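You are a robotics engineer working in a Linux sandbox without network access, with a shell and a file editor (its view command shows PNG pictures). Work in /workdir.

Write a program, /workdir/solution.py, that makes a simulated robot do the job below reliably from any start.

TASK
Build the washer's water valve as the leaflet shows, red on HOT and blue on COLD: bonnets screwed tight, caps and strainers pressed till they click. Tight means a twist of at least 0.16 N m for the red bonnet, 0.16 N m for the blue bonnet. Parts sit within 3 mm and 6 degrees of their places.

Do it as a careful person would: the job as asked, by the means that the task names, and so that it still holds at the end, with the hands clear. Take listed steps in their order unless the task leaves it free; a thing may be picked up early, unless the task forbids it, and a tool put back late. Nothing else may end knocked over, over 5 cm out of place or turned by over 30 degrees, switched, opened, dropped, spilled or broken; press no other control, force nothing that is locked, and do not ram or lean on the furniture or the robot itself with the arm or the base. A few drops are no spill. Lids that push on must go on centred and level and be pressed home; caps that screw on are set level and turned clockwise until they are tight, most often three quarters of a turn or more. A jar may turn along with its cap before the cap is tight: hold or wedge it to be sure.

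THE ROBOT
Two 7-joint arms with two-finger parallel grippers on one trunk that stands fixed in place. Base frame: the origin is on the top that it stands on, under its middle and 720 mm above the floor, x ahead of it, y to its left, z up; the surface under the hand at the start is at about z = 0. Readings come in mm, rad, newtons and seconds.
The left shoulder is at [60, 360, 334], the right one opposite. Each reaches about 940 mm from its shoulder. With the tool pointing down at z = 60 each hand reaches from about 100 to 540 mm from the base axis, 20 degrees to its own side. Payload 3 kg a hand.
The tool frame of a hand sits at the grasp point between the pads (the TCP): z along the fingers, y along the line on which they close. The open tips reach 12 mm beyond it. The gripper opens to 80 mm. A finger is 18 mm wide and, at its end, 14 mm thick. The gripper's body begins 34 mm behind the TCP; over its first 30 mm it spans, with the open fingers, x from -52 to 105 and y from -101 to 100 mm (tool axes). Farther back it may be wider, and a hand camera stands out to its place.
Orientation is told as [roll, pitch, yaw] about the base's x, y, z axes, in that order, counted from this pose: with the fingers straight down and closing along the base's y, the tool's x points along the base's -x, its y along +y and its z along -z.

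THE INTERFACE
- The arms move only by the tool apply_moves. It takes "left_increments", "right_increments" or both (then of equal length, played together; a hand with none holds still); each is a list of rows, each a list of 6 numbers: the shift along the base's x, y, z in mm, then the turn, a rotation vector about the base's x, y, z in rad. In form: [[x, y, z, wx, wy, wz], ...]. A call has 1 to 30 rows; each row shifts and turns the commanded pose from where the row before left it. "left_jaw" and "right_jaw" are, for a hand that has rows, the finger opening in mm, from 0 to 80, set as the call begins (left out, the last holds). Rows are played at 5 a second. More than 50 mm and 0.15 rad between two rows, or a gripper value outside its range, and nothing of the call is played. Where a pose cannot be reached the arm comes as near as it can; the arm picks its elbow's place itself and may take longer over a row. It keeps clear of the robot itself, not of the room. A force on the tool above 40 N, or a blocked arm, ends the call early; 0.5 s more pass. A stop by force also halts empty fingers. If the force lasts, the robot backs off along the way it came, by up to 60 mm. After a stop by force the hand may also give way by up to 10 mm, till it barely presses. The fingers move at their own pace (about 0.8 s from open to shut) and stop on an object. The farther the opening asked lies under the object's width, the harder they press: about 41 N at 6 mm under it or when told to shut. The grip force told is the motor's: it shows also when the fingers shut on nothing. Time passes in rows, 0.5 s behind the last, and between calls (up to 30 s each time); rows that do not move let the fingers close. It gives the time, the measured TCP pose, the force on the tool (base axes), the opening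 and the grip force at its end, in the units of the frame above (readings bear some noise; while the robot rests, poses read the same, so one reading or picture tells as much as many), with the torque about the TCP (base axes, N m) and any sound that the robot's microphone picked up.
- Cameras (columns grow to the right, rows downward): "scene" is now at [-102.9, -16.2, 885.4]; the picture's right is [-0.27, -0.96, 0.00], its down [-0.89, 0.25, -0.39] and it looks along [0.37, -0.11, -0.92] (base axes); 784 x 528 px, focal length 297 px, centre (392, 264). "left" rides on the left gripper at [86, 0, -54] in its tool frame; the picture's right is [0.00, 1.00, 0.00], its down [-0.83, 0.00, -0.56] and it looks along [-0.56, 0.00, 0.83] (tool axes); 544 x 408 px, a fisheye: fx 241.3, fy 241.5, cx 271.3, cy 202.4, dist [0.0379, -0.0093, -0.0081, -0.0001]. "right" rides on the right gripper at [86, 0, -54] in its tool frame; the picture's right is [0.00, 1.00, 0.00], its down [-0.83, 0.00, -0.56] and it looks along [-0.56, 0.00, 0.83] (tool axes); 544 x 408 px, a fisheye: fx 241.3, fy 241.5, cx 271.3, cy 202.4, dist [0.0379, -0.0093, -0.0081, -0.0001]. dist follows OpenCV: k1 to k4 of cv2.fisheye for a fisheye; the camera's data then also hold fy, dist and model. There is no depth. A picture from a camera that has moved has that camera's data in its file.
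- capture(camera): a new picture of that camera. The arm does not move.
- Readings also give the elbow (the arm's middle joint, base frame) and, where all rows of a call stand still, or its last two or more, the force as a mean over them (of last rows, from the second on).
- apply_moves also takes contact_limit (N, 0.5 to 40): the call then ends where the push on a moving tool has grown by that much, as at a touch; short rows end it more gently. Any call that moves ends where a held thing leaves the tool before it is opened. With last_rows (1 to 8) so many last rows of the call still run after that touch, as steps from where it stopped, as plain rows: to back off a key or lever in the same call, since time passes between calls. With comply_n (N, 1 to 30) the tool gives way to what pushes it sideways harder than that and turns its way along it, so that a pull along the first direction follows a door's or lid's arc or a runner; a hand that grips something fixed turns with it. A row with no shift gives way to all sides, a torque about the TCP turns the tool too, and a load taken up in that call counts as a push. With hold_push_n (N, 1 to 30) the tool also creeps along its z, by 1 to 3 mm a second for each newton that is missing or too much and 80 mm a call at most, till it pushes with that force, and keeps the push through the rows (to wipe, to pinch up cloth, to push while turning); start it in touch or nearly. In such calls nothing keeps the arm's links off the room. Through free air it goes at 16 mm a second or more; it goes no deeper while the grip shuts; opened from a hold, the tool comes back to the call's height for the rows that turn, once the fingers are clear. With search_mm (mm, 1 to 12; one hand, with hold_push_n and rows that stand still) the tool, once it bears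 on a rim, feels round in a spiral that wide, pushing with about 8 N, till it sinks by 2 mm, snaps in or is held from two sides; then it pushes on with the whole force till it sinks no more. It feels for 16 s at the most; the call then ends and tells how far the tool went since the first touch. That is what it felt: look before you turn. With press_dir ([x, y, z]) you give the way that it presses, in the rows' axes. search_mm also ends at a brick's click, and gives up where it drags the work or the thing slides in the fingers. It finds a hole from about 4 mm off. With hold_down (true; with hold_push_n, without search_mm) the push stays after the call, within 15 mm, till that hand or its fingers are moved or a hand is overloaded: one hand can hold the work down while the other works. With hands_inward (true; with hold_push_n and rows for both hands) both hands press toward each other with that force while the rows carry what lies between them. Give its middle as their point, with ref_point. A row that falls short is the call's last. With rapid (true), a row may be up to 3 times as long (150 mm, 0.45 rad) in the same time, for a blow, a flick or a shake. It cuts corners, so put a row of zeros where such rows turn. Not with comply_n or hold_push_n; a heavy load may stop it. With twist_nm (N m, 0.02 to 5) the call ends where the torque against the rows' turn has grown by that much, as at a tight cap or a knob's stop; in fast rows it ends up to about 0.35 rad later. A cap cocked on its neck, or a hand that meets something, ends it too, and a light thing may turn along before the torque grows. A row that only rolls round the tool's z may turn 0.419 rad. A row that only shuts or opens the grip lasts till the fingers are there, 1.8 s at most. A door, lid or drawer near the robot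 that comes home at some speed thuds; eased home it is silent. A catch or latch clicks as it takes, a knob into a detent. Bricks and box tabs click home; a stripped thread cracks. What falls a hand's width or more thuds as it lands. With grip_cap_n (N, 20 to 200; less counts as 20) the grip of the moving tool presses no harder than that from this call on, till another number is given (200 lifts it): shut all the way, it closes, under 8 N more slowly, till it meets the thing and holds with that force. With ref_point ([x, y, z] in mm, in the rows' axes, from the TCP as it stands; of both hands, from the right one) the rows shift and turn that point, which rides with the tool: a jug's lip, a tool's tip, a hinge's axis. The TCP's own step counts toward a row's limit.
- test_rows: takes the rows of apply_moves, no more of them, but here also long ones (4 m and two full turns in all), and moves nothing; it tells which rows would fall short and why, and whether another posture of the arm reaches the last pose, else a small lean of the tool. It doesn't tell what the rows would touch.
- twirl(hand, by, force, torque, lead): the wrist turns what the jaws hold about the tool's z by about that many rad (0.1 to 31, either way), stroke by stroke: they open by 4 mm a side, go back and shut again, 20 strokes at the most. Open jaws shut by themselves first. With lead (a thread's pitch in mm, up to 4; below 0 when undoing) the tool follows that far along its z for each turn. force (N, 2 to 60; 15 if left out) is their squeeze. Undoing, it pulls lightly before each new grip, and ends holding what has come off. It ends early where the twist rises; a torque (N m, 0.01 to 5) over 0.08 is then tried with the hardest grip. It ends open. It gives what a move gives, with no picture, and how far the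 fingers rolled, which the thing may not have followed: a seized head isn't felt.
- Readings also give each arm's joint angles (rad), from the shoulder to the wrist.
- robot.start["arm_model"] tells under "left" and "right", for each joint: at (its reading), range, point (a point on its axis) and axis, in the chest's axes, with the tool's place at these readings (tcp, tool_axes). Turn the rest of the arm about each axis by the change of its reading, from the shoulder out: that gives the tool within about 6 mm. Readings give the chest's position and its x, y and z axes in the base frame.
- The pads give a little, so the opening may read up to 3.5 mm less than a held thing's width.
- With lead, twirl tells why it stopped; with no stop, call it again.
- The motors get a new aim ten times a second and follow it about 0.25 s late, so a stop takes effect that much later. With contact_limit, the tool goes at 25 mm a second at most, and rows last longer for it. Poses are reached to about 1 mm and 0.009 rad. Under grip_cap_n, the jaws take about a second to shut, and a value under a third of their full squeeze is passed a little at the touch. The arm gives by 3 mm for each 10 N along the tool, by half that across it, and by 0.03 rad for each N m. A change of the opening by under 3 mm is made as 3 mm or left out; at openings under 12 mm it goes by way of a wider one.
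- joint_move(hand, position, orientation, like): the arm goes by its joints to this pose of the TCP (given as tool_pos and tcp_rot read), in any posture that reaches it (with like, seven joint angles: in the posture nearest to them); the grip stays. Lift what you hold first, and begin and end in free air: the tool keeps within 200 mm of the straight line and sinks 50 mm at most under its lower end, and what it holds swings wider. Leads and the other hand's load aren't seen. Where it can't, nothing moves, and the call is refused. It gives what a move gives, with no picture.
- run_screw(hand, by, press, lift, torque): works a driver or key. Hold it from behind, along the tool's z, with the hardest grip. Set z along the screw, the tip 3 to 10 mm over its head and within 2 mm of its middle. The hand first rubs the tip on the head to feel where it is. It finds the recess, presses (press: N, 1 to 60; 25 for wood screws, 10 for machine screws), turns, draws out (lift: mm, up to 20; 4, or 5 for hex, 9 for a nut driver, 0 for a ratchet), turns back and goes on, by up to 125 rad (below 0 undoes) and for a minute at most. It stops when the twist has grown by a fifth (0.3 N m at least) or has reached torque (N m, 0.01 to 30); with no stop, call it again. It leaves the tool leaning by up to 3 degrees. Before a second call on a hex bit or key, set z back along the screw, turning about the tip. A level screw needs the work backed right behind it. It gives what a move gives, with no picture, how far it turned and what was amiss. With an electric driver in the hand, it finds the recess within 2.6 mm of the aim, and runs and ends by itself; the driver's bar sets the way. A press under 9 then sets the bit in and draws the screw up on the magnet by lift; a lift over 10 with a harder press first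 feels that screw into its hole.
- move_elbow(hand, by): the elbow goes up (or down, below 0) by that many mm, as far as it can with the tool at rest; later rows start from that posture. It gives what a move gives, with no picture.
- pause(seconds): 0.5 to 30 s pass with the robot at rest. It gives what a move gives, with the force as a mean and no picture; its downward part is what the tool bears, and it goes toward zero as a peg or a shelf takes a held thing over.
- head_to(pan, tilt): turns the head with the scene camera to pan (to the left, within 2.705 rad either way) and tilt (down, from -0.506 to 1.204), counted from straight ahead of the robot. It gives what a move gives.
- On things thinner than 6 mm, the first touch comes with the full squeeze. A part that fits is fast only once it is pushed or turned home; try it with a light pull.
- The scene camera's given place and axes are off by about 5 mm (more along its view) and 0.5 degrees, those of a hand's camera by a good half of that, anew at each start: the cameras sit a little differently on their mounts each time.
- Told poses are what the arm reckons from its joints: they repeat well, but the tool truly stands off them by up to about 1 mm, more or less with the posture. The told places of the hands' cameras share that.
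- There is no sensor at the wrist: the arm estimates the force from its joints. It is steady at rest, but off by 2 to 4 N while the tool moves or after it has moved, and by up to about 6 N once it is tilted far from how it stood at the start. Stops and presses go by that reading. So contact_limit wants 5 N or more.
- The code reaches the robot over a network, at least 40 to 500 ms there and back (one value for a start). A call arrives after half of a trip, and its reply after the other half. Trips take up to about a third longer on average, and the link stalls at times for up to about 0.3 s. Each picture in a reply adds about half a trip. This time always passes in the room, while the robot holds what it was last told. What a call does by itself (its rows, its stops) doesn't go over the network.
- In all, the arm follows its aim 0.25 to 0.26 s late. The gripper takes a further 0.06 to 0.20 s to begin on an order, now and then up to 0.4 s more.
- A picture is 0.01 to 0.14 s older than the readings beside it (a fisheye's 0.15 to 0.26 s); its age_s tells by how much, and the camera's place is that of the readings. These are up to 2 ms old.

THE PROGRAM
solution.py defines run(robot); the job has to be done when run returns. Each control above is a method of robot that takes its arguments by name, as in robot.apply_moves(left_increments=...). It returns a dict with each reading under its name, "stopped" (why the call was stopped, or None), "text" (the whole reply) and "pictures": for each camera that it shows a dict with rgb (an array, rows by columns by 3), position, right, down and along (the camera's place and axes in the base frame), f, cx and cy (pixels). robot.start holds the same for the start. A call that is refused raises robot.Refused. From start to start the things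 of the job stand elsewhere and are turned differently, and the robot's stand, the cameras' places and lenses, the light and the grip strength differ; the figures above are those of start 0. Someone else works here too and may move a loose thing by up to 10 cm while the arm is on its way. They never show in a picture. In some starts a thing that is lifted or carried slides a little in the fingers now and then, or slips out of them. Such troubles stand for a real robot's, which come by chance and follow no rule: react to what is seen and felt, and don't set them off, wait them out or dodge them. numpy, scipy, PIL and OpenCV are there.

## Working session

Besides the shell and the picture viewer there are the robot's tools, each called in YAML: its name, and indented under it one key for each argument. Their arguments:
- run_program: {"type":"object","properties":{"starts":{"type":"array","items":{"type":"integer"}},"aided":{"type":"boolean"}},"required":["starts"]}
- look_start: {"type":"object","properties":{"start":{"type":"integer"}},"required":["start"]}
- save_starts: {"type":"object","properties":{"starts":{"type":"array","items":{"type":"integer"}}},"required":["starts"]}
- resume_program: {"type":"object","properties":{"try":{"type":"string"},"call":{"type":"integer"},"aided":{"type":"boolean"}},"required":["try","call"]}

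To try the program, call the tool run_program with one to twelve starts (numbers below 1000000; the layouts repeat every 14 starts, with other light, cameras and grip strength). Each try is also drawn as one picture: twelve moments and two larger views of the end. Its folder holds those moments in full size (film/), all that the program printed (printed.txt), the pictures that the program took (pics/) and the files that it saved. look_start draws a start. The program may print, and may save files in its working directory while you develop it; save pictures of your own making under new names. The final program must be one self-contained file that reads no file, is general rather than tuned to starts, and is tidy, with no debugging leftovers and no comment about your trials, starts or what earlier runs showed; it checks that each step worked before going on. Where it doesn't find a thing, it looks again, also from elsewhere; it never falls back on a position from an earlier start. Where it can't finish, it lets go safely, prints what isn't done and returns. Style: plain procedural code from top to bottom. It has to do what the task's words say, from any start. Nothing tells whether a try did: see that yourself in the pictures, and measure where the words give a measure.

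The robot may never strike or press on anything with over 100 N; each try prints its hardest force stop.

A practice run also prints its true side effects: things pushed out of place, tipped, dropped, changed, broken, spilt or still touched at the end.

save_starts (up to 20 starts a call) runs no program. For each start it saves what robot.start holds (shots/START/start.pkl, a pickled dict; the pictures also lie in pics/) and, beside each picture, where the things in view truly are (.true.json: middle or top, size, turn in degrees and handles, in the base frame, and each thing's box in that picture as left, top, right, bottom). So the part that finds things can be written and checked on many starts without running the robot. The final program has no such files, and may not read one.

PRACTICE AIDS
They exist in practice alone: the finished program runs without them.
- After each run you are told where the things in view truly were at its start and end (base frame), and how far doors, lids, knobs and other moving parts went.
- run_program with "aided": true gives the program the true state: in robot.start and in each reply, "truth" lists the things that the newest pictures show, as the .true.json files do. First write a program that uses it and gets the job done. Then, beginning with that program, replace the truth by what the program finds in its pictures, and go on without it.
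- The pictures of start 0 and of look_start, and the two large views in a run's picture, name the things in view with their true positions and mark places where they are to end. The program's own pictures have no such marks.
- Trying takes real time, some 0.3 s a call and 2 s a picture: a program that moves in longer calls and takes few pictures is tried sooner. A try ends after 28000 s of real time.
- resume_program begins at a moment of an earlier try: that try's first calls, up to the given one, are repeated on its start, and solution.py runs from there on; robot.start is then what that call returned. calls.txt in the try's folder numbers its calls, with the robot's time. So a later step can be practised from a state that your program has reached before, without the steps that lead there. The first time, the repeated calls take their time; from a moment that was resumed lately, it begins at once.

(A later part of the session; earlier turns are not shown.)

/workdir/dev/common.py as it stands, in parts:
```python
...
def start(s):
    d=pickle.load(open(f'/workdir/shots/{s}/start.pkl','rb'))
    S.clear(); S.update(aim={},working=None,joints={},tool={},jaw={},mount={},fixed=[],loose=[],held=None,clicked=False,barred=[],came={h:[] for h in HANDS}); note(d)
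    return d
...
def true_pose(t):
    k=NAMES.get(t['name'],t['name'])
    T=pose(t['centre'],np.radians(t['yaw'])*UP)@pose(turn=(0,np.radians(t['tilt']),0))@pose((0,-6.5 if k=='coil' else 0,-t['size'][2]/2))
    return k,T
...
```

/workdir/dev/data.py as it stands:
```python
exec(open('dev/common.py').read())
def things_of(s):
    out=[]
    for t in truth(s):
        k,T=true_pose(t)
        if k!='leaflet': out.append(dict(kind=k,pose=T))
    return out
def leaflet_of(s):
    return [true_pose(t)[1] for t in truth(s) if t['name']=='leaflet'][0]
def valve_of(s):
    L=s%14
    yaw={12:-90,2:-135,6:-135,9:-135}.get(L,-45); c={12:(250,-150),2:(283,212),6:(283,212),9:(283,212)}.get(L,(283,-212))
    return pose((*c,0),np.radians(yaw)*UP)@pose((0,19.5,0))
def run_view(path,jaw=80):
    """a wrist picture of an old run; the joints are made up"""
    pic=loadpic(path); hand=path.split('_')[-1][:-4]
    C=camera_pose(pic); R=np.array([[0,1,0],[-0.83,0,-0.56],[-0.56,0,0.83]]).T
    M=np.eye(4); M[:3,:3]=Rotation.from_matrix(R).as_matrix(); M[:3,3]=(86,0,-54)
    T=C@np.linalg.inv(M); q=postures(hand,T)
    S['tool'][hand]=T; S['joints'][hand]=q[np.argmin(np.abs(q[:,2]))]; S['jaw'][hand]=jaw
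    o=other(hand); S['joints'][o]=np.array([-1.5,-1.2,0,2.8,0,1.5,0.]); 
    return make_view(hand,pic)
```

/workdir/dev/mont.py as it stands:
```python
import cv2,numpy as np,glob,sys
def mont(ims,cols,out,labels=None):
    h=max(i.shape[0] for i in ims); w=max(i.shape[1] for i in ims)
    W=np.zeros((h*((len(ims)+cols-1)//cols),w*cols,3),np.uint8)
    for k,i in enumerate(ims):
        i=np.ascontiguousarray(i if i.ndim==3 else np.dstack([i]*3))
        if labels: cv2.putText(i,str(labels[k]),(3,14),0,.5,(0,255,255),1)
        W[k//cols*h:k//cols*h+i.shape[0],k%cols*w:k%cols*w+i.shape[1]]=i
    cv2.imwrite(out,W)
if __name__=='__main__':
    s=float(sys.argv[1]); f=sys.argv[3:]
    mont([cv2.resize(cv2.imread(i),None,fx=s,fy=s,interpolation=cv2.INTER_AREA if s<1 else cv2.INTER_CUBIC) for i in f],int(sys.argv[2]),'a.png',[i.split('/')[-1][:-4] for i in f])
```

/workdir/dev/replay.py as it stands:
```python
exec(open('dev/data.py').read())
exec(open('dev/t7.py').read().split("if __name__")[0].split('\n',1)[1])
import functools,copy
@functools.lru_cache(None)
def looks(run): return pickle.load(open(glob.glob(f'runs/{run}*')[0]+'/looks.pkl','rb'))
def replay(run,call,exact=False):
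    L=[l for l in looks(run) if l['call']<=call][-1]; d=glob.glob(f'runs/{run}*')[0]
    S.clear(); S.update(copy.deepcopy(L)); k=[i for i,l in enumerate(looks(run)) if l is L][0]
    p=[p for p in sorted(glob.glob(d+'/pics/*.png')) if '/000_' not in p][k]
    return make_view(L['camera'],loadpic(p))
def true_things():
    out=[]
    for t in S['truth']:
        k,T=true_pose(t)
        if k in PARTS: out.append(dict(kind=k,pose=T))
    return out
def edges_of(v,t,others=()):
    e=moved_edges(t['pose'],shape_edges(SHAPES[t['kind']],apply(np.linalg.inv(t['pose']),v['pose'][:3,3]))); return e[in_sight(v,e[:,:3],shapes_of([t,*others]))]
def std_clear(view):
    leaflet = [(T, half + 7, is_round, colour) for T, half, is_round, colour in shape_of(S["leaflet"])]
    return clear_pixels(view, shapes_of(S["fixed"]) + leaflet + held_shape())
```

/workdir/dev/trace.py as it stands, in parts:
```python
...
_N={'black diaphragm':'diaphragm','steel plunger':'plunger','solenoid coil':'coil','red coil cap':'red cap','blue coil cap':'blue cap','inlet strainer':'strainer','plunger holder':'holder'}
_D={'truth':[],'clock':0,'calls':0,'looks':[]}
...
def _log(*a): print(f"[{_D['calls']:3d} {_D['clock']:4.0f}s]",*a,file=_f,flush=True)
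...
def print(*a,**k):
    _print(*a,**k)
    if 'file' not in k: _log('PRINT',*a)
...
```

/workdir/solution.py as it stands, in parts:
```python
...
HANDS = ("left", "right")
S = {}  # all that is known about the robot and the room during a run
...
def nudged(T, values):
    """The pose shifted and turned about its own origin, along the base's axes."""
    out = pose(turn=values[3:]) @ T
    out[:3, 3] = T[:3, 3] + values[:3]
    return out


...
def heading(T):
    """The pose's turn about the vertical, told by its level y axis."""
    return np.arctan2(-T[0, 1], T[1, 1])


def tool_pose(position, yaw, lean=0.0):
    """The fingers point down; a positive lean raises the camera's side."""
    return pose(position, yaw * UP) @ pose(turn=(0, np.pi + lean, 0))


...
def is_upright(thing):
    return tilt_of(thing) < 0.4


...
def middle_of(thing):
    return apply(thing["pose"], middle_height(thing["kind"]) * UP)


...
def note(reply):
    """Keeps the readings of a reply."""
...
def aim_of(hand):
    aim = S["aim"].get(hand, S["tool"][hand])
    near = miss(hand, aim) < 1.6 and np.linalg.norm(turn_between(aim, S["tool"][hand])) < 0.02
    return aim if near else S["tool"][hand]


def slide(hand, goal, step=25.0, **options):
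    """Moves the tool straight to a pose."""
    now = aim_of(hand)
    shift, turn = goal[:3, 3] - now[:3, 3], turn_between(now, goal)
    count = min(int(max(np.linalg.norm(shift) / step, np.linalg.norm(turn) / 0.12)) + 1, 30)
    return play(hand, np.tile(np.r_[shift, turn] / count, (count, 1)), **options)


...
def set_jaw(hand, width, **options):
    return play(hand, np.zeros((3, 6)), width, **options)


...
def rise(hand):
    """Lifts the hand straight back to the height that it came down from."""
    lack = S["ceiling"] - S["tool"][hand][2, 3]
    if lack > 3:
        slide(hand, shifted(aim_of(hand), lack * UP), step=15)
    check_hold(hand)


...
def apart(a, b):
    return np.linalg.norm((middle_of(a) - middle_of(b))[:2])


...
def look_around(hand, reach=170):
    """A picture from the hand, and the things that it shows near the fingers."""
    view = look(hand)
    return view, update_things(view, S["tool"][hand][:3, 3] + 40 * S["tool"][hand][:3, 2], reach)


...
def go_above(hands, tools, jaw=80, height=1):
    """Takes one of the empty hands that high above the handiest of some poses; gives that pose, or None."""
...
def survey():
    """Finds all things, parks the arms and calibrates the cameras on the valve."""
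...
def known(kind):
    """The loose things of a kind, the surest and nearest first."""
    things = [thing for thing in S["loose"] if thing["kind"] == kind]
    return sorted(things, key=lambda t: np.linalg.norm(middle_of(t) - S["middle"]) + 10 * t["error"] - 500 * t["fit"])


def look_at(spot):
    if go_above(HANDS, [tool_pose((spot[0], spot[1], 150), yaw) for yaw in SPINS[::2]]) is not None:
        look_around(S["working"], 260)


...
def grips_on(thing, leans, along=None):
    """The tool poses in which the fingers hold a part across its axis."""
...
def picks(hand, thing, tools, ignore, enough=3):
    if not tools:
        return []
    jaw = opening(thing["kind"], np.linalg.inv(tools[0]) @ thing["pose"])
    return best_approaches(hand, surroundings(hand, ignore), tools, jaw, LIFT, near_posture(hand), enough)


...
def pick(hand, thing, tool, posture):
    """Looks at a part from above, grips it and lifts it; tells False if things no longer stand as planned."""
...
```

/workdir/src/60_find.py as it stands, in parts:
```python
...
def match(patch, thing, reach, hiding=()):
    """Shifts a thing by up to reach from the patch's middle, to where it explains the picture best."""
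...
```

View /workdir/a.png

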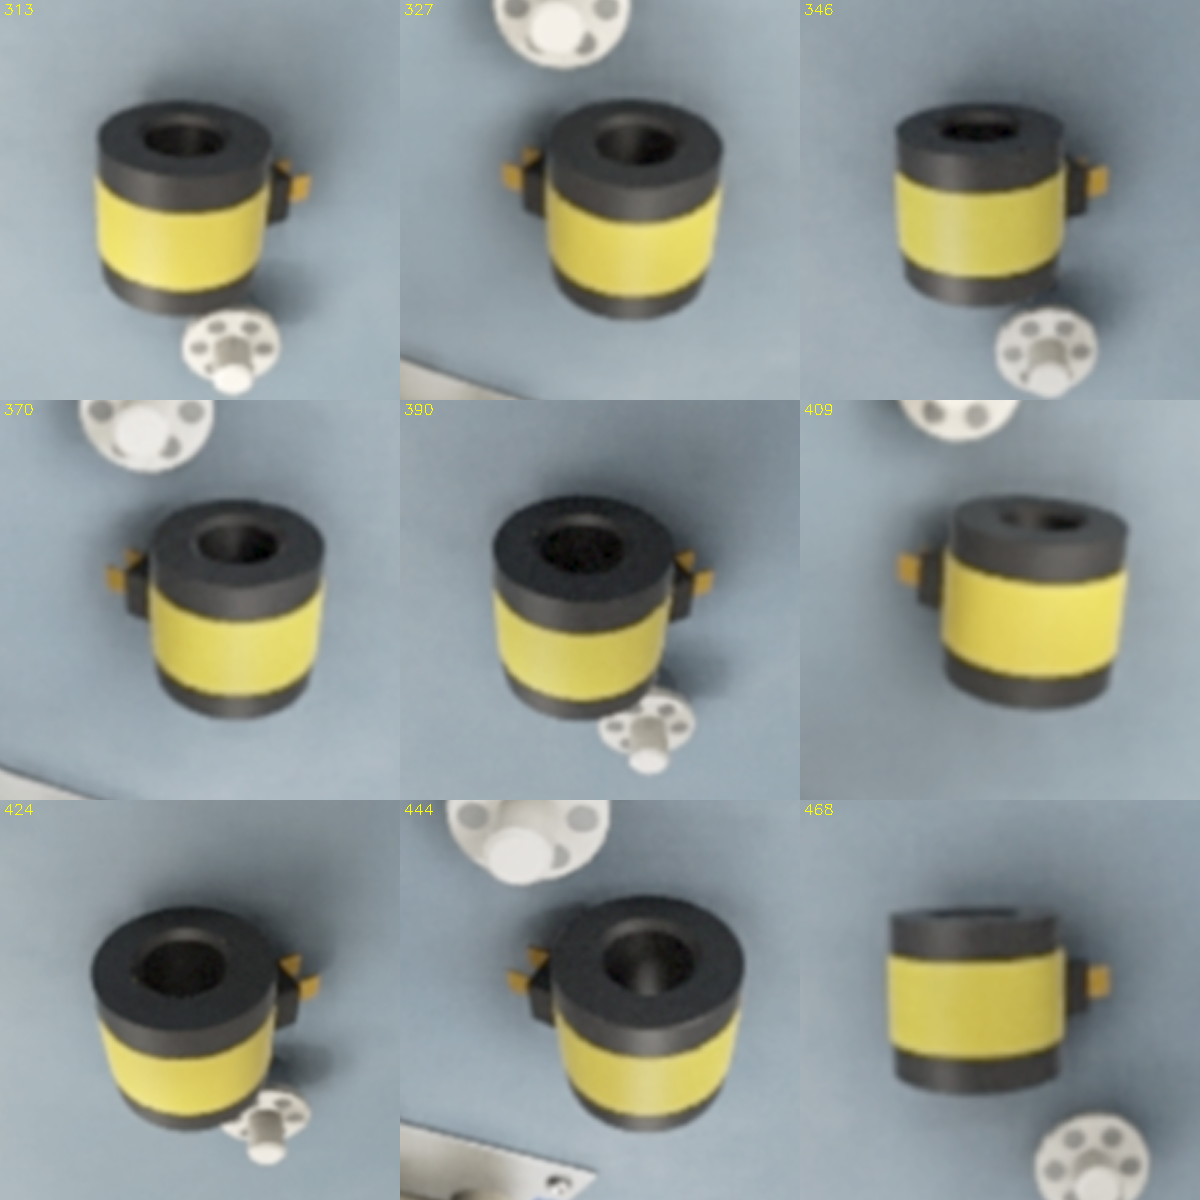

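```bash
cd /workdir; cat > dev/t32.py <<'E'
exec(open('dev/replay.py').read())
import re,os
for f in sorted(glob.glob('runs/0*/log.txt')):
    run=f.split('/')[1]
    if not os.path.exists(f'runs/{run}/looks.pkl'): continue
    for line in open(f):
        m=re.match(r'\[ *(\d+).*PRINT the (.*) slipped',line)
        if m:
            c=int(m[1]); kind=m[2]
            L=looks(run); b=[l for l in L if l['call']<=c][-1]; a=[l for l in L if l['call']>c][0]
            def sel(l): return [(t['centre'],t['yaw'],t['tilt']) for t in l['truth'] if true_pose(t)[0]==kind]
            print(run,c,kind,'tool',b['tool'][b['working']][:3,3].round(),'\n   before',sel(b),'\n   after ',sel(a))
E
python dev/t32.py; cat dev/common.py; ls runs | wc -l; grep -c "slipped" runs/01[1-6]*/log.txt | tr '\n' ' '
```

```text
012_start110 48 diaphragm tool [396.  37.  96.] 
   before [([395.0, 37.0, 9.0], -114.0, 0), ([452.0, -470.0, 9.0], 64.0, 0)] 
   after  [([393.0, 39.0, 9.0], -116.0, 0), ([452.0, -470.0, 9.0], 64.0, 0)]
012_start110 58 diaphragm tool [394.  39.  96.] 
   before [([393.0, 39.0, 9.0], -116.0, 0), ([452.0, -470.0, 9.0], 64.0, 0)] 
   after  [([393.0, 40.0, 9.0], -116.0, 0), ([452.0, -470.0, 9.0], 64.0, 0)]
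013_start196 60 diaphragm tool [ 557. -402.   96.] 
   before [([268.0, -172.0, 52.0], 116.0, 0), ([557.0, -402.0, 9.0], 101.0, 0)] 
   after  [([268.0, -172.0, 52.0], 116.0, 0), ([559.0, -403.0, 9.0], 101.0, 0)]
013_start198 184 plunger tool [157. 122. 135.] 
   before [([158.0, 123.0, 32.0], -151.0, 0), ([109.0, 96.0, 32.0], -151.0, 0)] 
   after  [([158.0, 122.0, 32.0], -152.0, 0), ([109.0, 96.0, 32.0], -151.0, 0)]
016_start282 183 blue bonnet tool [400. 301.  93.] 
   before [([403.0, 310.0, 16.0], -66.0, 107)] 
   after  [([396.0, 294.0, 16.0], -78.0, 107)]
016_start283 407 strainer tool [ 422. -316.  104.] 
   before [([228.0, -211.0, 42.0], 59.0, 0), ([422.0, -311.0, 14.0], -113.0, 0)] 
   after  [([228.0, -211.0, 42.0], 59.0, 0), ([422.0, -311.0, 14.0], -115.0, 0)]
016_start284 194 red bonnet tool [ 457. -239.  118.] 
   before [([456.0, -239.0, 30.0], -16.0, 0)] 
   after  [([462.0, -239.0, 30.0], -18.0, 0)]
016_start288 228 plunger tool [ 421. -181.  135.] 
   before [([420.0, -183.0, 32.0], -37.0, 0), ([465.0, -216.0, 32.0], -37.0, 0)] 
   after  [([448.0, -196.0, 27.0], -117.0, 90), ([465.0, -216.0, 32.0], -37.0, 0)]
016_start291 190 blue bonnet tool [311. -28.  93.] 
   before [([300.0, -31.0, 16.0], 54.0, 107)] 
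   after  [([316.0, -27.0, 16.0], 55.0, 107)]
016_start291 302 coil tool [ 351. -359.  108.] 
   before [([348.0, -353.0, 17.0], 20.0, 0), ([88.0, -234.0, 17.0], 11.0, 0)] 
   after  [([396.0, -349.0, 15.0], -112.0, 90), ([88.0, -234.0, 17.0], 11.0, 0)]
import sys,glob,json,pickle,time,os
sys.path.insert(0,'/workdir/dev')
from mont import mont
from scipy.optimize import least_squares
exec(''.join(open(f).read() for f in sorted(glob.glob('/workdir/src/*.py'))))
np.set_printoptions(precision=2,suppress=True,linewidth=170)
def start(s):
    d=pickle.load(open(f'/workdir/shots/{s}/start.pkl','rb'))
    S.clear(); S.update(aim={},working=None,joints={},tool={},jaw={},mount={},fixed=[],loose=[],held=None,clicked=False,barred=[],came={h:[] for h in HANDS}); note(d)
    return d
def truth(s):
    seen={}
    for c in ['scene','left','right']:
        for t in json.load(open(f'/workdir/shots/{s}/pics/000_{c}.true.json'))['things']: seen[(t['name'],tuple(t['centre']))]=t
    return list(seen.values())
NAMES={'black diaphragm':'diaphragm','steel plunger':'plunger','solenoid coil':'coil','red coil cap':'red cap','blue coil cap':'blue cap','inlet strainer':'strainer','plunger holder':'holder'}
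def true_pose(t):
    k=NAMES.get(t['name'],t['name'])
    T=pose(t['centre'],np.radians(t['yaw'])*UP)@pose(turn=(0,np.radians(t['tilt']),0))@pose((0,-6.5 if k=='coil' else 0,-t['size'][2]/2))
    return k,T
def loadpic(path):
    path=path.replace('.png','')
    c=json.load(open(path+'.json')); c['rgb']=cv2.imread(path+'.png')[:,:,::-1].copy(); return c
def bgr(v): return np.ascontiguousarray(v['rgb'][:,:,::-1].clip(0,255).astype(np.uint8))
def outline(im,m,col=(0,255,255)):
    cs,_=cv2.findContours(m.astype(np.uint8),cv2.RETR_LIST,cv2.CHAIN_APPROX_NONE); cv2.drawContours(im,cs,-1,col,1)
def site_of(kind,colour): return pose((SEAT_X[colour],*SITES[family(kind)][:2]))
STEPS=[(f"{colour} {part}" if part in ("bonnet", "cap") else part, colour) for part in ("diaphragm", "bonnet", "plunger", "coil", "cap", "strainer") for colour in SEAT_X]
48
runs/012_start100/log.txt:0 runs/012_start101/log.txt:0 runs/012_start110/log.txt:2 runs/012_start112/log.txt:0 runs/013_start196/log.txt:1 runs/013_start198/log.txt:1 runs/013_start199/log.txt:0 runs/013_start201/log.txt:0 runs/013_start202/log.txt:0 runs/013_start205/log.txt:0 runs/013_start207/log.txt:0 runs/013_start208/log.txt:0 runs/016_start281/log.txt:0 runs/016_start282/log.txt:1 runs/016_start283/log.txt:1 runs/016_start284/log.txt:1 runs/016_start286/log.txt:0 runs/016_start287/log.txt:0 runs/016_start288/log.txt:1 runs/016_start289/log.txt:0 runs/016_start290/log.txt:0 runs/016_start291/log.txt:2 runs/016_start292/log.txt:0 runs/016_start293/log.txt:0 
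```

```bash
cd /workdir; cat > dev/dropstat.py <<'E'

# ======== development only: drop parts on purpose and look at them
def _drop(hand,rng,most):
    a=rng.uniform(0,2*np.pi); t=rng.uniform(0.3*most,most)
    slide(hand,nudged(aim_of(hand),np.r_[rng.uniform(-3,3,2),-rng.uniform(5,25),t*np.cos(a),t*np.sin(a),0]))
    set_jaw(hand,S['jaw'][hand]+14); kind=S['held']['kind']; S['held']=None
    S['robot'].pause(seconds=1); set_jaw(hand,80); rise(hand)
    _log('DROPPED',kind,f'{t:.2f}')
def _run(robot):
    S.clear()
    S.update(robot=robot, joints={}, tool={}, aim={}, jaw={}, mount={}, fixed=[], loose=[], held=None, working=None,
             clicked=False, ceiling=0.0, barred=[], came={hand: [] for hand in HANDS})
    note(robot.start); rng=np.random.default_rng(int(abs(S['tool']['left'][0,3])*1000)+int(robot.start['pictures']['scene']['rgb'].sum()))
    survey()
    for h in known('holder'): look_at(middle_of(h))
    todo=[t for k in ('plunger','coil','red cap','blue cap','strainer','diaphragm') for t in known(k)]
    for thing in todo:
        try:
            for _ in range(2):
                c=[t for t in known(thing['kind']) if apart(t,thing)<40 and is_upright(t)]
                if not c: break
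                f=[(h,p) for h in sorted(HANDS,key=lambda h:h!=S['working']) for p in picks(h,c[0],grips_on(c[0],[0]),c[:1],1)]
                if not f: break
                h,(_,tool,q)=f[0]
                if pick(h,c[0],tool,q):
                    _drop(h,rng,0.12 if thing['kind']=='plunger' else 0.5); look_around(h,250)
                    p=tool[:3,3]
                    _log('   rest',[(t['centre'],t['yaw'],t['tilt']) for t in _D['truth'] if _N.get(t['name'],t['name']) in (thing['kind'],'holder'*(thing['kind']=='plunger')) and np.hypot(*(np.array(t['centre'])-p)[:2])<150],'from',p)
                    if go_above([h],[tool_pose((p[0],p[1],130),heading(tool)+y) for y in (2,-2,1.3,-1.3)]) is not None: look_around(h,250)
                    break
        except Trouble as e:
            _log('trouble',e); S['held']=None; rise(S['working']); set_jaw(S['working'],80)
E
cat src/*.py dev/trace.py dev/dropstat.py > solution.py
```

```text
(no output)
```

run_program:
  starts: [420,421,422,423,425,426,427,429,430,432]
  aided: true

```text
start 420: the program ran to its end; ended at 517 s after 219 calls; force stops 0; side effects: none; picture: runs/017_start420/film.png
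truly, at the start (base frame, mm): black diaphragm middle [291.0, 65.0, 9.0], turned 116.0 degrees; steel plunger middle [439.0, -285.0, 32.0], turned -71.0 degrees; solenoid coil middle [64.0, 111.0, 17.0], turned 143.0 degrees; black diaphragm middle [557.0, -402.0, 9.0], turned 101.0 degrees; steel plunger middle [457.0, -338.0, 32.0], turned -71.0 degrees; solenoid coil middle [500.0, -190.0, 17.0], turned 43.0 degrees; red bonnet middle [433.0, -474.0, 16.0], turned 176.0 degrees; red coil cap middle [-51.0, -156.0, 13.0], turned -168.0 degrees; inlet strainer middle [409.0, -188.0, 14.0], turned 11.0 degrees; blue bonnet middle [404.0, -52.0, 16.0], turned 71.0 degrees; blue coil cap middle [282.0, -372.0, 13.0], turned -149.0 degrees; inlet strainer middle [542.0, -455.0, 14.0], turned -135.0 degrees; leaflet middle [568.0, 10.0, 133.0], turned -49.0 degrees; plunger holder middle [448.0, -311.0, 11.0], turned -71.0 degrees
truly, at the end (base frame, mm): black diaphragm middle [275.0, 79.0, 8.0], turned 134.0 degrees; steel plunger middle [373.0, -326.0, 5.0], turned 135.0 degrees; solenoid coil middle [39.0, 102.0, 15.0], turned 29.0 degrees; black diaphragm middle [565.0, -404.0, 8.0], turned 110.0 degrees; steel plunger middle [457.0, -338.0, 32.0], turned -76.0 degrees; solenoid coil middle [448.0, -216.0, 17.0], turned -158.0 degrees; red bonnet middle [433.0, -474.0, 16.0], turned 176.0 degrees; red coil cap middle [63.0, -175.0, 13.0], turned -138.0 degrees; inlet strainer middle [417.0, -195.0, 14.0], turned 61.0 degrees; blue bonnet middle [404.0, -52.0, 16.0], turned 71.0 degrees; blue coil cap middle [282.0, -372.0, 13.0], turned -149.0 degrees; inlet strainer middle [604.0, -406.0, 12.0], turned -119.0 degrees; leaflet middle [568.0, 10.0, 133.0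], turned -49.0 degrees; plunger holder middle [448.0, -312.0, 11.0], turned -72.0 degrees

start 421: the program ran to its end; ended at 487 s after 199 calls; force stops 0; side effects: none; picture: runs/017_start421/film.png
truly, at the start (base frame, mm): black diaphragm middle [400.0, -85.0, 9.0], turned -67.0 degrees; steel plunger middle [368.0, -361.0, 32.0], turned -43.0 degrees; solenoid coil middle [251.0, -370.0, 17.0], turned -74.0 degrees; black diaphragm middle [565.0, -236.0, 9.0], turned -162.0 degrees; steel plunger middle [409.0, -399.0, 32.0], turned -43.0 degrees; solenoid coil middle [529.0, -351.0, 17.0], turned 140.0 degrees; red bonnet middle [342.0, -487.0, 16.0], turned 177.0 degrees; red coil cap middle [114.0, -128.0, 13.0], turned -97.0 degrees; inlet strainer middle [145.0, 0.0, 14.0], turned 170.0 degrees; blue bonnet middle [124.0, -231.0, 16.0], turned 153.0 degrees; blue coil cap middle [625.0, -398.0, 13.0], turned -140.0 degrees; inlet strainer middle [602.0, -468.0, 14.0], turned 118.0 degrees; leaflet middle [543.0, 15.0, 133.0], turned -49.0 degrees; plunger holder middle [389.0, -380.0, 11.0], turned -43.0 degrees
truly, at the end (base frame, mm): black diaphragm middle [388.0, -95.0, 8.0], turned -69.0 degrees; steel plunger middle [271.0, -365.0, 5.0], turned -18.0 degrees; solenoid coil middle [251.0, -370.0, 17.0], turned -74.0 degrees; black diaphragm middle [565.0, -235.0, 8.0], turned 125.0 degrees; steel plunger middle [397.0, -384.0, 27.0], turned 44.0 degrees; solenoid coil middle [529.0, -351.0, 17.0], turned 140.0 degrees; red bonnet middle [342.0, -487.0, 16.0], turned 177.0 degrees; red coil cap middle [199.0, -32.0, 13.0], turned -100.0 degrees; inlet strainer middle [144.0, 78.0, 14.0], turned 169.0 degrees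; blue bonnet middle [124.0, -231.0, 16.0], turned 153.0 degrees; blue coil cap middle [695.0, -302.0, 13.0], turned -128.0 degrees; inlet strainer middle [609.0, -494.0, 14.0], turned 117.0 degrees; leaflet middle [543.0, 15.0, 133.0], turned -49.0 degrees; plunger holder middle [389.0, -380.0, 11.0], turned -43.0 degrees

start 422: the program ran to its end; ended at 440 s after 209 calls; force stops 0; side effects: none; picture: runs/017_start422/film.png
truly, at the start (base frame, mm): black diaphragm middle [334.0, 119.0, 9.0], turned -174.0 degrees; steel plunger middle [158.0, 123.0, 32.0], turned -151.0 degrees; solenoid coil middle [543.0, 276.0, 17.0], turned -162.0 degrees; black diaphragm middle [58.0, -131.0, 9.0], turned -154.0 degrees; solenoid coil middle [205.0, 384.0, 17.0], turned -105.0 degrees; red bonnet middle [260.0, -11.0, 16.0], turned 98.0 degrees; red coil cap middle [623.0, 438.0, 13.0], turned -123.0 degrees; inlet strainer middle [485.0, 402.0, 14.0], turned -129.0 degrees; blue bonnet middle [373.0, 351.0, 16.0], turned 176.0 degrees; blue coil cap middle [155.0, -58.0, 13.0], turned 15.0 degrees; inlet strainer middle [328.0, 18.0, 14.0], turned -25.0 degrees; leaflet middle [600.0, 59.0, 133.0], turned -140.0 degrees; plunger holder middle [133.0, 109.0, 11.0], turned -151.0 degrees
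truly, at the end (base frame, mm): black diaphragm middle [346.0, 126.0, 8.0], turned 149.0 degrees; steel plunger middle [181.0, 82.0, 5.0], turned -142.0 degrees; solenoid coil middle [535.0, 326.0, 17.0], turned -156.0 degrees; black diaphragm middle [55.0, -133.0, 8.0], turned 106.0 degrees; steel plunger middle [123.0, 115.0, 27.0], turned 123.0 degrees; solenoid coil middle [205.0, 384.0, 17.0], turned -105.0 degrees; red bonnet middle [260.0, -11.0, 16.0], turned 98.0 degrees; red coil cap middle [744.0, 505.0, 13.0], turned -109.0 degrees; inlet strainer middle [490.0, 293.0, 12.0], turned -131.0 degrees; blue bonnet middle [372.0, 355.0, 16.0], turned 137.0 degrees; blue coil cap middle [220.0, -30.0, 13.0], turned -125.0 degrees; inlet strainer middle [322.0, 11.0, 14.0], turned -23.0 degrees; plunger holder middle [133.0, 110.0, 11.0], turned -151.0 degrees

start 423: the program ran to its end; ended at 430 s after 182 calls; force stops 1, the hardest at 40 N; side effects: none; picture: runs/017_start423/film.png
truly, at the start (base frame, mm): black diaphragm middle [295.0, 10.0, 9.0], turned 167.0 degrees; steel plunger middle [462.0, -249.0, 32.0], turned -12.0 degrees; solenoid coil middle [183.0, 0.0, 17.0], turned 175.0 degrees; black diaphragm middle [350.0, -365.0, 9.0], turned -18.0 degrees; steel plunger middle [517.0, -260.0, 32.0], turned -12.0 degrees; solenoid coil middle [635.0, -428.0, 17.0], turned 180.0 degrees; red bonnet middle [530.0, -519.0, 16.0], turned -38.0 degrees; red coil cap middle [155.0, -138.0, 13.0], turned -91.0 degrees; inlet strainer middle [141.0, -265.0, 14.0], turned 69.0 degrees; blue bonnet middle [44.0, -162.0, 16.0], turned -149.0 degrees; blue coil cap middle [269.0, -553.0, 13.0], turned 74.0 degrees; inlet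 strainer middle [422.0, -311.0, 14.0], turned -113.0 degrees; leaflet middle [603.0, -57.0, 133.0], turned -32.0 degrees; plunger holder middle [489.0, -255.0, 11.0], turned -12.0 degrees
truly, at the end (base frame, mm): black diaphragm middle [306.0, 1.0, 8.0], turned -101.0 degrees; steel plunger middle [508.0, -189.0, 5.0], turned 136.0 degrees; solenoid coil middle [230.0, -28.0, 15.0], turned -146.0 degrees; black diaphragm middle [363.0, -359.0, 9.0], turned -111.0 degrees; steel plunger middle [512.0, -252.0, 39.0], turned 0.0 degrees; solenoid coil middle [563.0, -432.0, 15.0], turned 85.0 degrees; red bonnet middle [530.0, -519.0, 16.0], turned -38.0 degrees; red coil cap middle [172.0, -100.0, 13.0], turned 142.0 degrees; inlet strainer middle [141.0, -265.0, 14.0], turned 69.0 degrees; blue bonnet middle [44.0, -162.0, 16.0], turned -149.0 degrees; blue coil cap middle [269.0, -553.0, 13.0], turned 74.0 degrees; inlet strainer middle [415.0, -324.0, 12.0], turned -80.0 degrees; plunger holder middle [489.0, -255.0, 11.0], turned -12.0 degrees; leaflet middle [603.0, -57.0, 133.0], turned -32.0 degrees

start 425: the program ran to its end; ended at 442 s after 183 calls; force stops 0; side effects: none; picture: runs/017_start425/film.png
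truly, at the start (base frame, mm): black diaphragm middle [169.0, 48.0, 9.0], turned -45.0 degrees; steel plunger middle [409.0, -302.0, 32.0], turned -39.0 degrees; solenoid coil middle [247.0, -38.0, 17.0], turned 111.0 degrees; black diaphragm middle [665.0, -274.0, 9.0], turned 87.0 degrees; steel plunger middle [452.0, -338.0, 32.0], turned -39.0 degrees; solenoid coil middle [421.0, -178.0, 17.0], turned 107.0 degrees; red bonnet middle [432.0, -497.0, 16.0], turned -67.0 degrees; red coil cap middle [333.0, -114.0, 13.0], turned -164.0 degrees; inlet strainer middle [95.0, -45.0, 14.0], turned 121.0 degrees; blue bonnet middle [238.0, 100.0, 16.0], turned 33.0 degrees; blue coil cap middle [373.0, -363.0, 13.0], turned -84.0 degrees; inlet strainer middle [514.0, -326.0, 14.0], turned 44.0 degrees; leaflet middle [558.0, 2.0, 133.0], turned -29.0 degrees; plunger holder middle [430.0, -320.0, 11.0], turned -39.0 degrees
truly, at the end (base frame, mm): black diaphragm middle [145.0, 36.0, 9.0], turned -50.0 degrees; steel plunger middle [451.0, -279.0, 5.0], turned 52.0 degrees; solenoid coil middle [247.0, -38.0, 17.0], turned 111.0 degrees; black diaphragm middle [665.0, -274.0, 9.0], turned 87.0 degrees; steel plunger middle [460.0, -244.0, 5.0], turned -28.0 degrees; solenoid coil middle [424.0, -163.0, 15.0], turned 10.0 degrees; red bonnet middle [428.0, -499.0, 16.0], turned -105.0 degrees; red coil cap middle [320.0, -122.0, 13.0], turned -177.0 degrees; inlet strainer middle [95.0, -45.0, 14.0], turned 121.0 degrees; blue bonnet middle [238.0, 100.0, 16.0], turned 33.0 degrees; blue coil cap middle [397.0, -449.0, 13.0], turned -104.0 degrees; inlet strainer middle [666.0, -302.0, 11.0], turned 132.0 degrees; plunger holder middle [430.0, -320.0, 11.0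], turned -39.0 degrees; leaflet middle [558.0, 2.0, 133.0], turned -29.0 degrees

start 426: the program ran to its end; ended at 567 s after 209 calls; force stops 0; side effects: none; picture: runs/017_start426/film.png
truly, at the start (base frame, mm): black diaphragm middle [451.0, 266.0, 9.0], turned -8.0 degrees; steel plunger middle [146.0, 74.0, 32.0], turned -162.0 degrees; solenoid coil middle [516.0, 402.0, 17.0], turned -87.0 degrees; black diaphragm middle [395.0, 98.0, 9.0], turned 113.0 degrees; steel plunger middle [93.0, 58.0, 32.0], turned -162.0 degrees; solenoid coil middle [374.0, 340.0, 17.0], turned 98.0 degrees; red bonnet middle [73.0, 218.0, 16.0], turned 76.0 degrees; red coil cap middle [390.0, 418.0, 13.0], turned 3.0 degrees; inlet strainer middle [218.0, 262.0, 14.0], turned 173.0 degrees; blue bonnet middle [634.0, 345.0, 16.0], turned -19.0 degrees; blue coil cap middle [-93.0, 175.0, 13.0], turned 71.0 degrees; inlet strainer middle [50.0, -75.0, 14.0], turned -106.0 degrees; leaflet middle [568.0, -8.0, 133.0], turned -144.0 degrees
truly, at the end (base frame, mm): black diaphragm middle [449.0, 283.0, 8.0], turned 16.0 degrees; steel plunger middle [147.0, 75.0, 32.0], turned -168.0 degrees; solenoid coil middle [528.0, 477.0, 17.0], turned 54.0 degrees; black diaphragm middle [391.0, 100.0, 8.0], turned 1.0 degrees; steel plunger middle [93.0, 58.0, 32.0], turned -162.0 degrees; solenoid coil middle [456.0, 352.0, 17.0], turned 97.0 degrees; red bonnet middle [73.0, 218.0, 16.0], turned 76.0 degrees; red coil cap middle [402.0, 355.0, 13.0], turned 21.0 degrees; inlet strainer middle [193.0, 376.0, 12.0], turned -173.0 degrees; blue bonnet middle [634.0, 345.0, 16.0], turned -19.0 degrees; blue coil cap middle [-103.0, 189.0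, 13.0], turned 71.0 degrees; inlet strainer middle [50.0, -75.0, 14.0], turned -106.0 degrees; leaflet middle [568.0, -8.0, 133.0], turned -144.0 degrees; plunger holder middle [120.0, 66.0, 11.0], turned -162.0 degrees

start 427: the program ran to its end; ended at 465 s after 219 calls; force stops 0; side effects: none; picture: runs/017_start427/film.png
truly, at the start (base frame, mm): black diaphragm middle [96.0, -107.0, 9.0], turned 16.0 degrees; steel plunger middle [395.0, -381.0, 32.0], turned -63.0 degrees; solenoid coil middle [140.0, 137.0, 17.0], turned 110.0 degrees; black diaphragm middle [478.0, -342.0, 9.0], turned 119.0 degrees; steel plunger middle [420.0, -431.0, 32.0], turned -63.0 degrees; solenoid coil middle [353.0, -97.0, 17.0], turned 162.0 degrees; red bonnet middle [653.0, -357.0, 16.0], turned -75.0 degrees; red coil cap middle [176.0, -264.0, 13.0], turned 41.0 degrees; inlet strainer middle [274.0, -87.0, 14.0], turned -132.0 degrees; blue bonnet middle [244.0, -29.0, 16.0], turned -103.0 degrees; blue coil cap middle [120.0, -191.0, 13.0], turned 29.0 degrees; inlet strainer middle [308.0, -323.0, 14.0], turned 55.0 degrees; leaflet middle [499.0, 28.0, 133.0], turned -43.0 degrees; plunger holder middle [407.0, -406.0, 11.0], turned -63.0 degrees
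truly, at the end (base frame, mm): black diaphragm middle [102.0, -101.0, 9.0], turned 19.0 degrees; steel plunger middle [582.0, -430.0, 5.0], turned 161.0 degrees; solenoid coil middle [147.0, 141.0, 17.0], turned 80.0 degrees; black diaphragm middle [470.0, -347.0, 9.0], turned 117.0 degrees; solenoid coil middle [361.0, -109.0, 17.0], turned -9.0 degrees; red bonnet middle [653.0, -357.0, 16.0], turned -75.0 degrees; red coil cap middle [176.0, -264.0, 13.0], turned 41.0 degrees; inlet strainer middle [289.0, -114.0, 12.0], turned -143.0 degrees; blue bonnet middle [244.0, -29.0, 16.0], turned -103.0 degrees; blue coil cap middle [60.0, -97.0, 13.0], turned 37.0 degrees; inlet strainer middle [303.0, -323.0, 12.0], turned 50.0 degrees; leaflet middle [499.0, 28.0, 133.0], turned -43.0 degrees; plunger holder middle [407.0, -406.0, 11.0], turned -63.0 degrees

start 429: the program ran to its end; ended at 422 s after 267 calls; force stops 0; side effects: none; picture: runs/017_start429/film.png
truly, at the start (base frame, mm): black diaphragm middle [605.0, 309.0, 9.0], turned -116.0 degrees; steel plunger middle [246.0, 8.0, 32.0], turned -149.0 degrees; solenoid coil middle [207.0, 286.0, 17.0], turned -61.0 degrees; black diaphragm middle [28.0, -114.0, 9.0], turned 79.0 degrees; steel plunger middle [199.0, -20.0, 32.0], turned -149.0 degrees; solenoid coil middle [426.0, 286.0, 17.0], turned 118.0 degrees; red bonnet middle [351.0, 80.0, 16.0], turned 171.0 degrees; red coil cap middle [379.0, 353.0, 13.0], turned -146.0 degrees; inlet strainer middle [354.0, 439.0, 14.0], turned -152.0 degrees; blue bonnet middle [501.0, 252.0, 16.0], turned 89.0 degrees; blue coil cap middle [415.0, 158.0, 13.0], turned 154.0 degrees; inlet strainer middle [337.0, -99.0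, 14.0], turned 175.0 degrees; leaflet middle [572.0, 41.0, 133.0], turned -143.0 degrees; plunger holder middle [222.0, -6.0, 11.0], turned -149.0 degrees
truly, at the end (base frame, mm): black diaphragm middle [610.0, 317.0, 8.0], turned -10.0 degrees; steel plunger middle [229.0, 43.0, 16.0], turned -134.0 degrees; solenoid coil middle [207.0, 286.0, 17.0], turned -61.0 degrees; black diaphragm middle [31.0, -114.0, 9.0], turned 74.0 degrees; steel plunger middle [216.0, -11.0, 27.0], turned -60.0 degrees; solenoid coil middle [415.0, 354.0, 17.0], turned -117.0 degrees; red bonnet middle [351.0, 80.0, 16.0], turned 171.0 degrees; red coil cap middle [343.0, 293.0, 13.0], turned 19.0 degrees; inlet strainer middle [433.0, 472.0, 12.0], turned 163.0 degrees; blue bonnet middle [501.0, 252.0, 16.0], turned 89.0 degrees; blue coil cap middle [365.0, 128.0, 13.0], turned 70.0 degrees; inlet strainer middle [337.0, -99.0, 14.0], turned 175.0 degrees; plunger holder middle [223.0, -6.0, 11.0], turned -149.0 degrees

start 430: the program ran to its end; ended at 535 s after 310 calls; force stops 0; side effects: none; picture: runs/017_start430/film.png
truly, at the start (base frame, mm): black diaphragm middle [127.0, -36.0, 9.0], turned 54.0 degrees; steel plunger middle [428.0, -343.0, 32.0], turned -54.0 degrees; solenoid coil middle [456.0, -206.0, 17.0], turned -88.0 degrees; black diaphragm middle [293.0, -398.0, 9.0], turned 152.0 degrees; steel plunger middle [461.0, -388.0, 32.0], turned -54.0 degrees; solenoid coil middle [565.0, -424.0, 17.0], turned 19.0 degrees; red bonnet middle [375.0, -122.0, 16.0], turned 84.0 degrees; red coil cap middle [189.0, -327.0, 13.0], turned 61.0 degrees; inlet strainer middle [13.0, -172.0, 14.0], turned -34.0 degrees; blue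 bonnet middle [307.0, -9.0, 16.0], turned 35.0 degrees; blue coil cap middle [346.0, -374.0, 13.0], turned -70.0 degrees; inlet strainer middle [161.0, -222.0, 14.0], turned 42.0 degrees; leaflet middle [517.0, 39.0, 133.0], turned -53.0 degrees; plunger holder middle [444.0, -365.0, 11.0], turned -54.0 degrees
truly, at the end (base frame, mm): black diaphragm middle [125.0, -36.0, 9.0], turned 54.0 degrees; steel plunger middle [458.0, -289.0, 5.0], turned -134.0 degrees; solenoid coil middle [482.0, -213.0, 17.0], turned -92.0 degrees; black diaphragm middle [288.0, -407.0, 8.0], turned 171.0 degrees; steel plunger middle [371.0, -430.0, 5.0], turned 122.0 degrees; red bonnet middle [375.0, -122.0, 16.0], turned 84.0 degrees; red coil cap middle [189.0, -327.0, 13.0], turned 61.0 degrees; inlet strainer middle [-28.0, -52.0, 14.0], turned -34.0 degrees; blue bonnet middle [307.0, -9.0, 16.0], turned 35.0 degrees; blue coil cap middle [367.0, -372.0, 13.0], turned -27.0 degrees; inlet strainer middle [229.0, -147.0, 17.0], turned 40.0 degrees; leaflet middle [517.0, 39.0, 133.0], turned -53.0 degrees

start 432: the program ran to its end; ended at 378 s after 175 calls; force stops 0; side effects: none; picture: runs/017_start432/film.png
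truly, at the start (base frame, mm): black diaphragm middle [395.0, 37.0, 9.0], turned -114.0 degrees; steel plunger middle [233.0, -312.0, 32.0], turned -77.0 degrees; solenoid coil middle [157.0, -9.0, 17.0], turned -21.0 degrees; black diaphragm middle [452.0, -470.0, 9.0], turned 64.0 degrees; steel plunger middle [246.0, -366.0, 32.0], turned -77.0 degrees; solenoid coil middle [405.0, -397.0, 17.0], turned 3.0 degrees; red bonnet middle [247.0, -512.0, 16.0], turned -123.0 degrees; red coil cap middle [351.0, -199.0, 13.0], turned 110.0 degrees; inlet strainer middle [367.0, 198.0, 14.0], turned -136.0 degrees; blue bonnet middle [177.0, 145.0, 16.0], turned -66.0 degrees; blue coil cap middle [129.0, -226.0, 13.0], turned 161.0 degrees; inlet strainer middle [99.0, -157.0, 14.0], turned -60.0 degrees; leaflet middle [561.0, -112.0, 133.0], turned -96.0 degrees; plunger holder middle [240.0, -339.0, 11.0], turned -77.0 degrees
truly, at the end (base frame, mm): black diaphragm middle [398.0, 48.0, 8.0], turned 20.0 degrees; steel plunger middle [233.0, -312.0, 32.0], turned -77.0 degrees; solenoid coil middle [205.0, 100.0, 17.0], turned 8.0 degrees; black diaphragm middle [455.0, -470.0, 8.0], turned 58.0 degrees; steel plunger middle [246.0, -366.0, 32.0], turned -77.0 degrees; solenoid coil middle [406.0, -398.0, 17.0], turned 3.0 degrees; red bonnet middle [247.0, -512.0, 16.0], turned -123.0 degrees; red coil cap middle [433.0, -234.0, 13.0], turned 105.0 degrees; inlet strainer middle [389.0, 215.0, 14.0], turned -136.0 degrees; blue bonnet middle [173.0, 144.0, 16.0], turned -104.0 degrees; blue coil cap middle [129.0, -226.0, 13.0], turned 161.0 degrees; inlet strainer middle [84.0, -74.0, 12.0], turned -58.0 degrees; plunger holder middle [240.0, -339.0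, 11.0], turned -77.0 degrees; leaflet middle [561.0, -112.0, 133.0], turned -96.0 degrees
```

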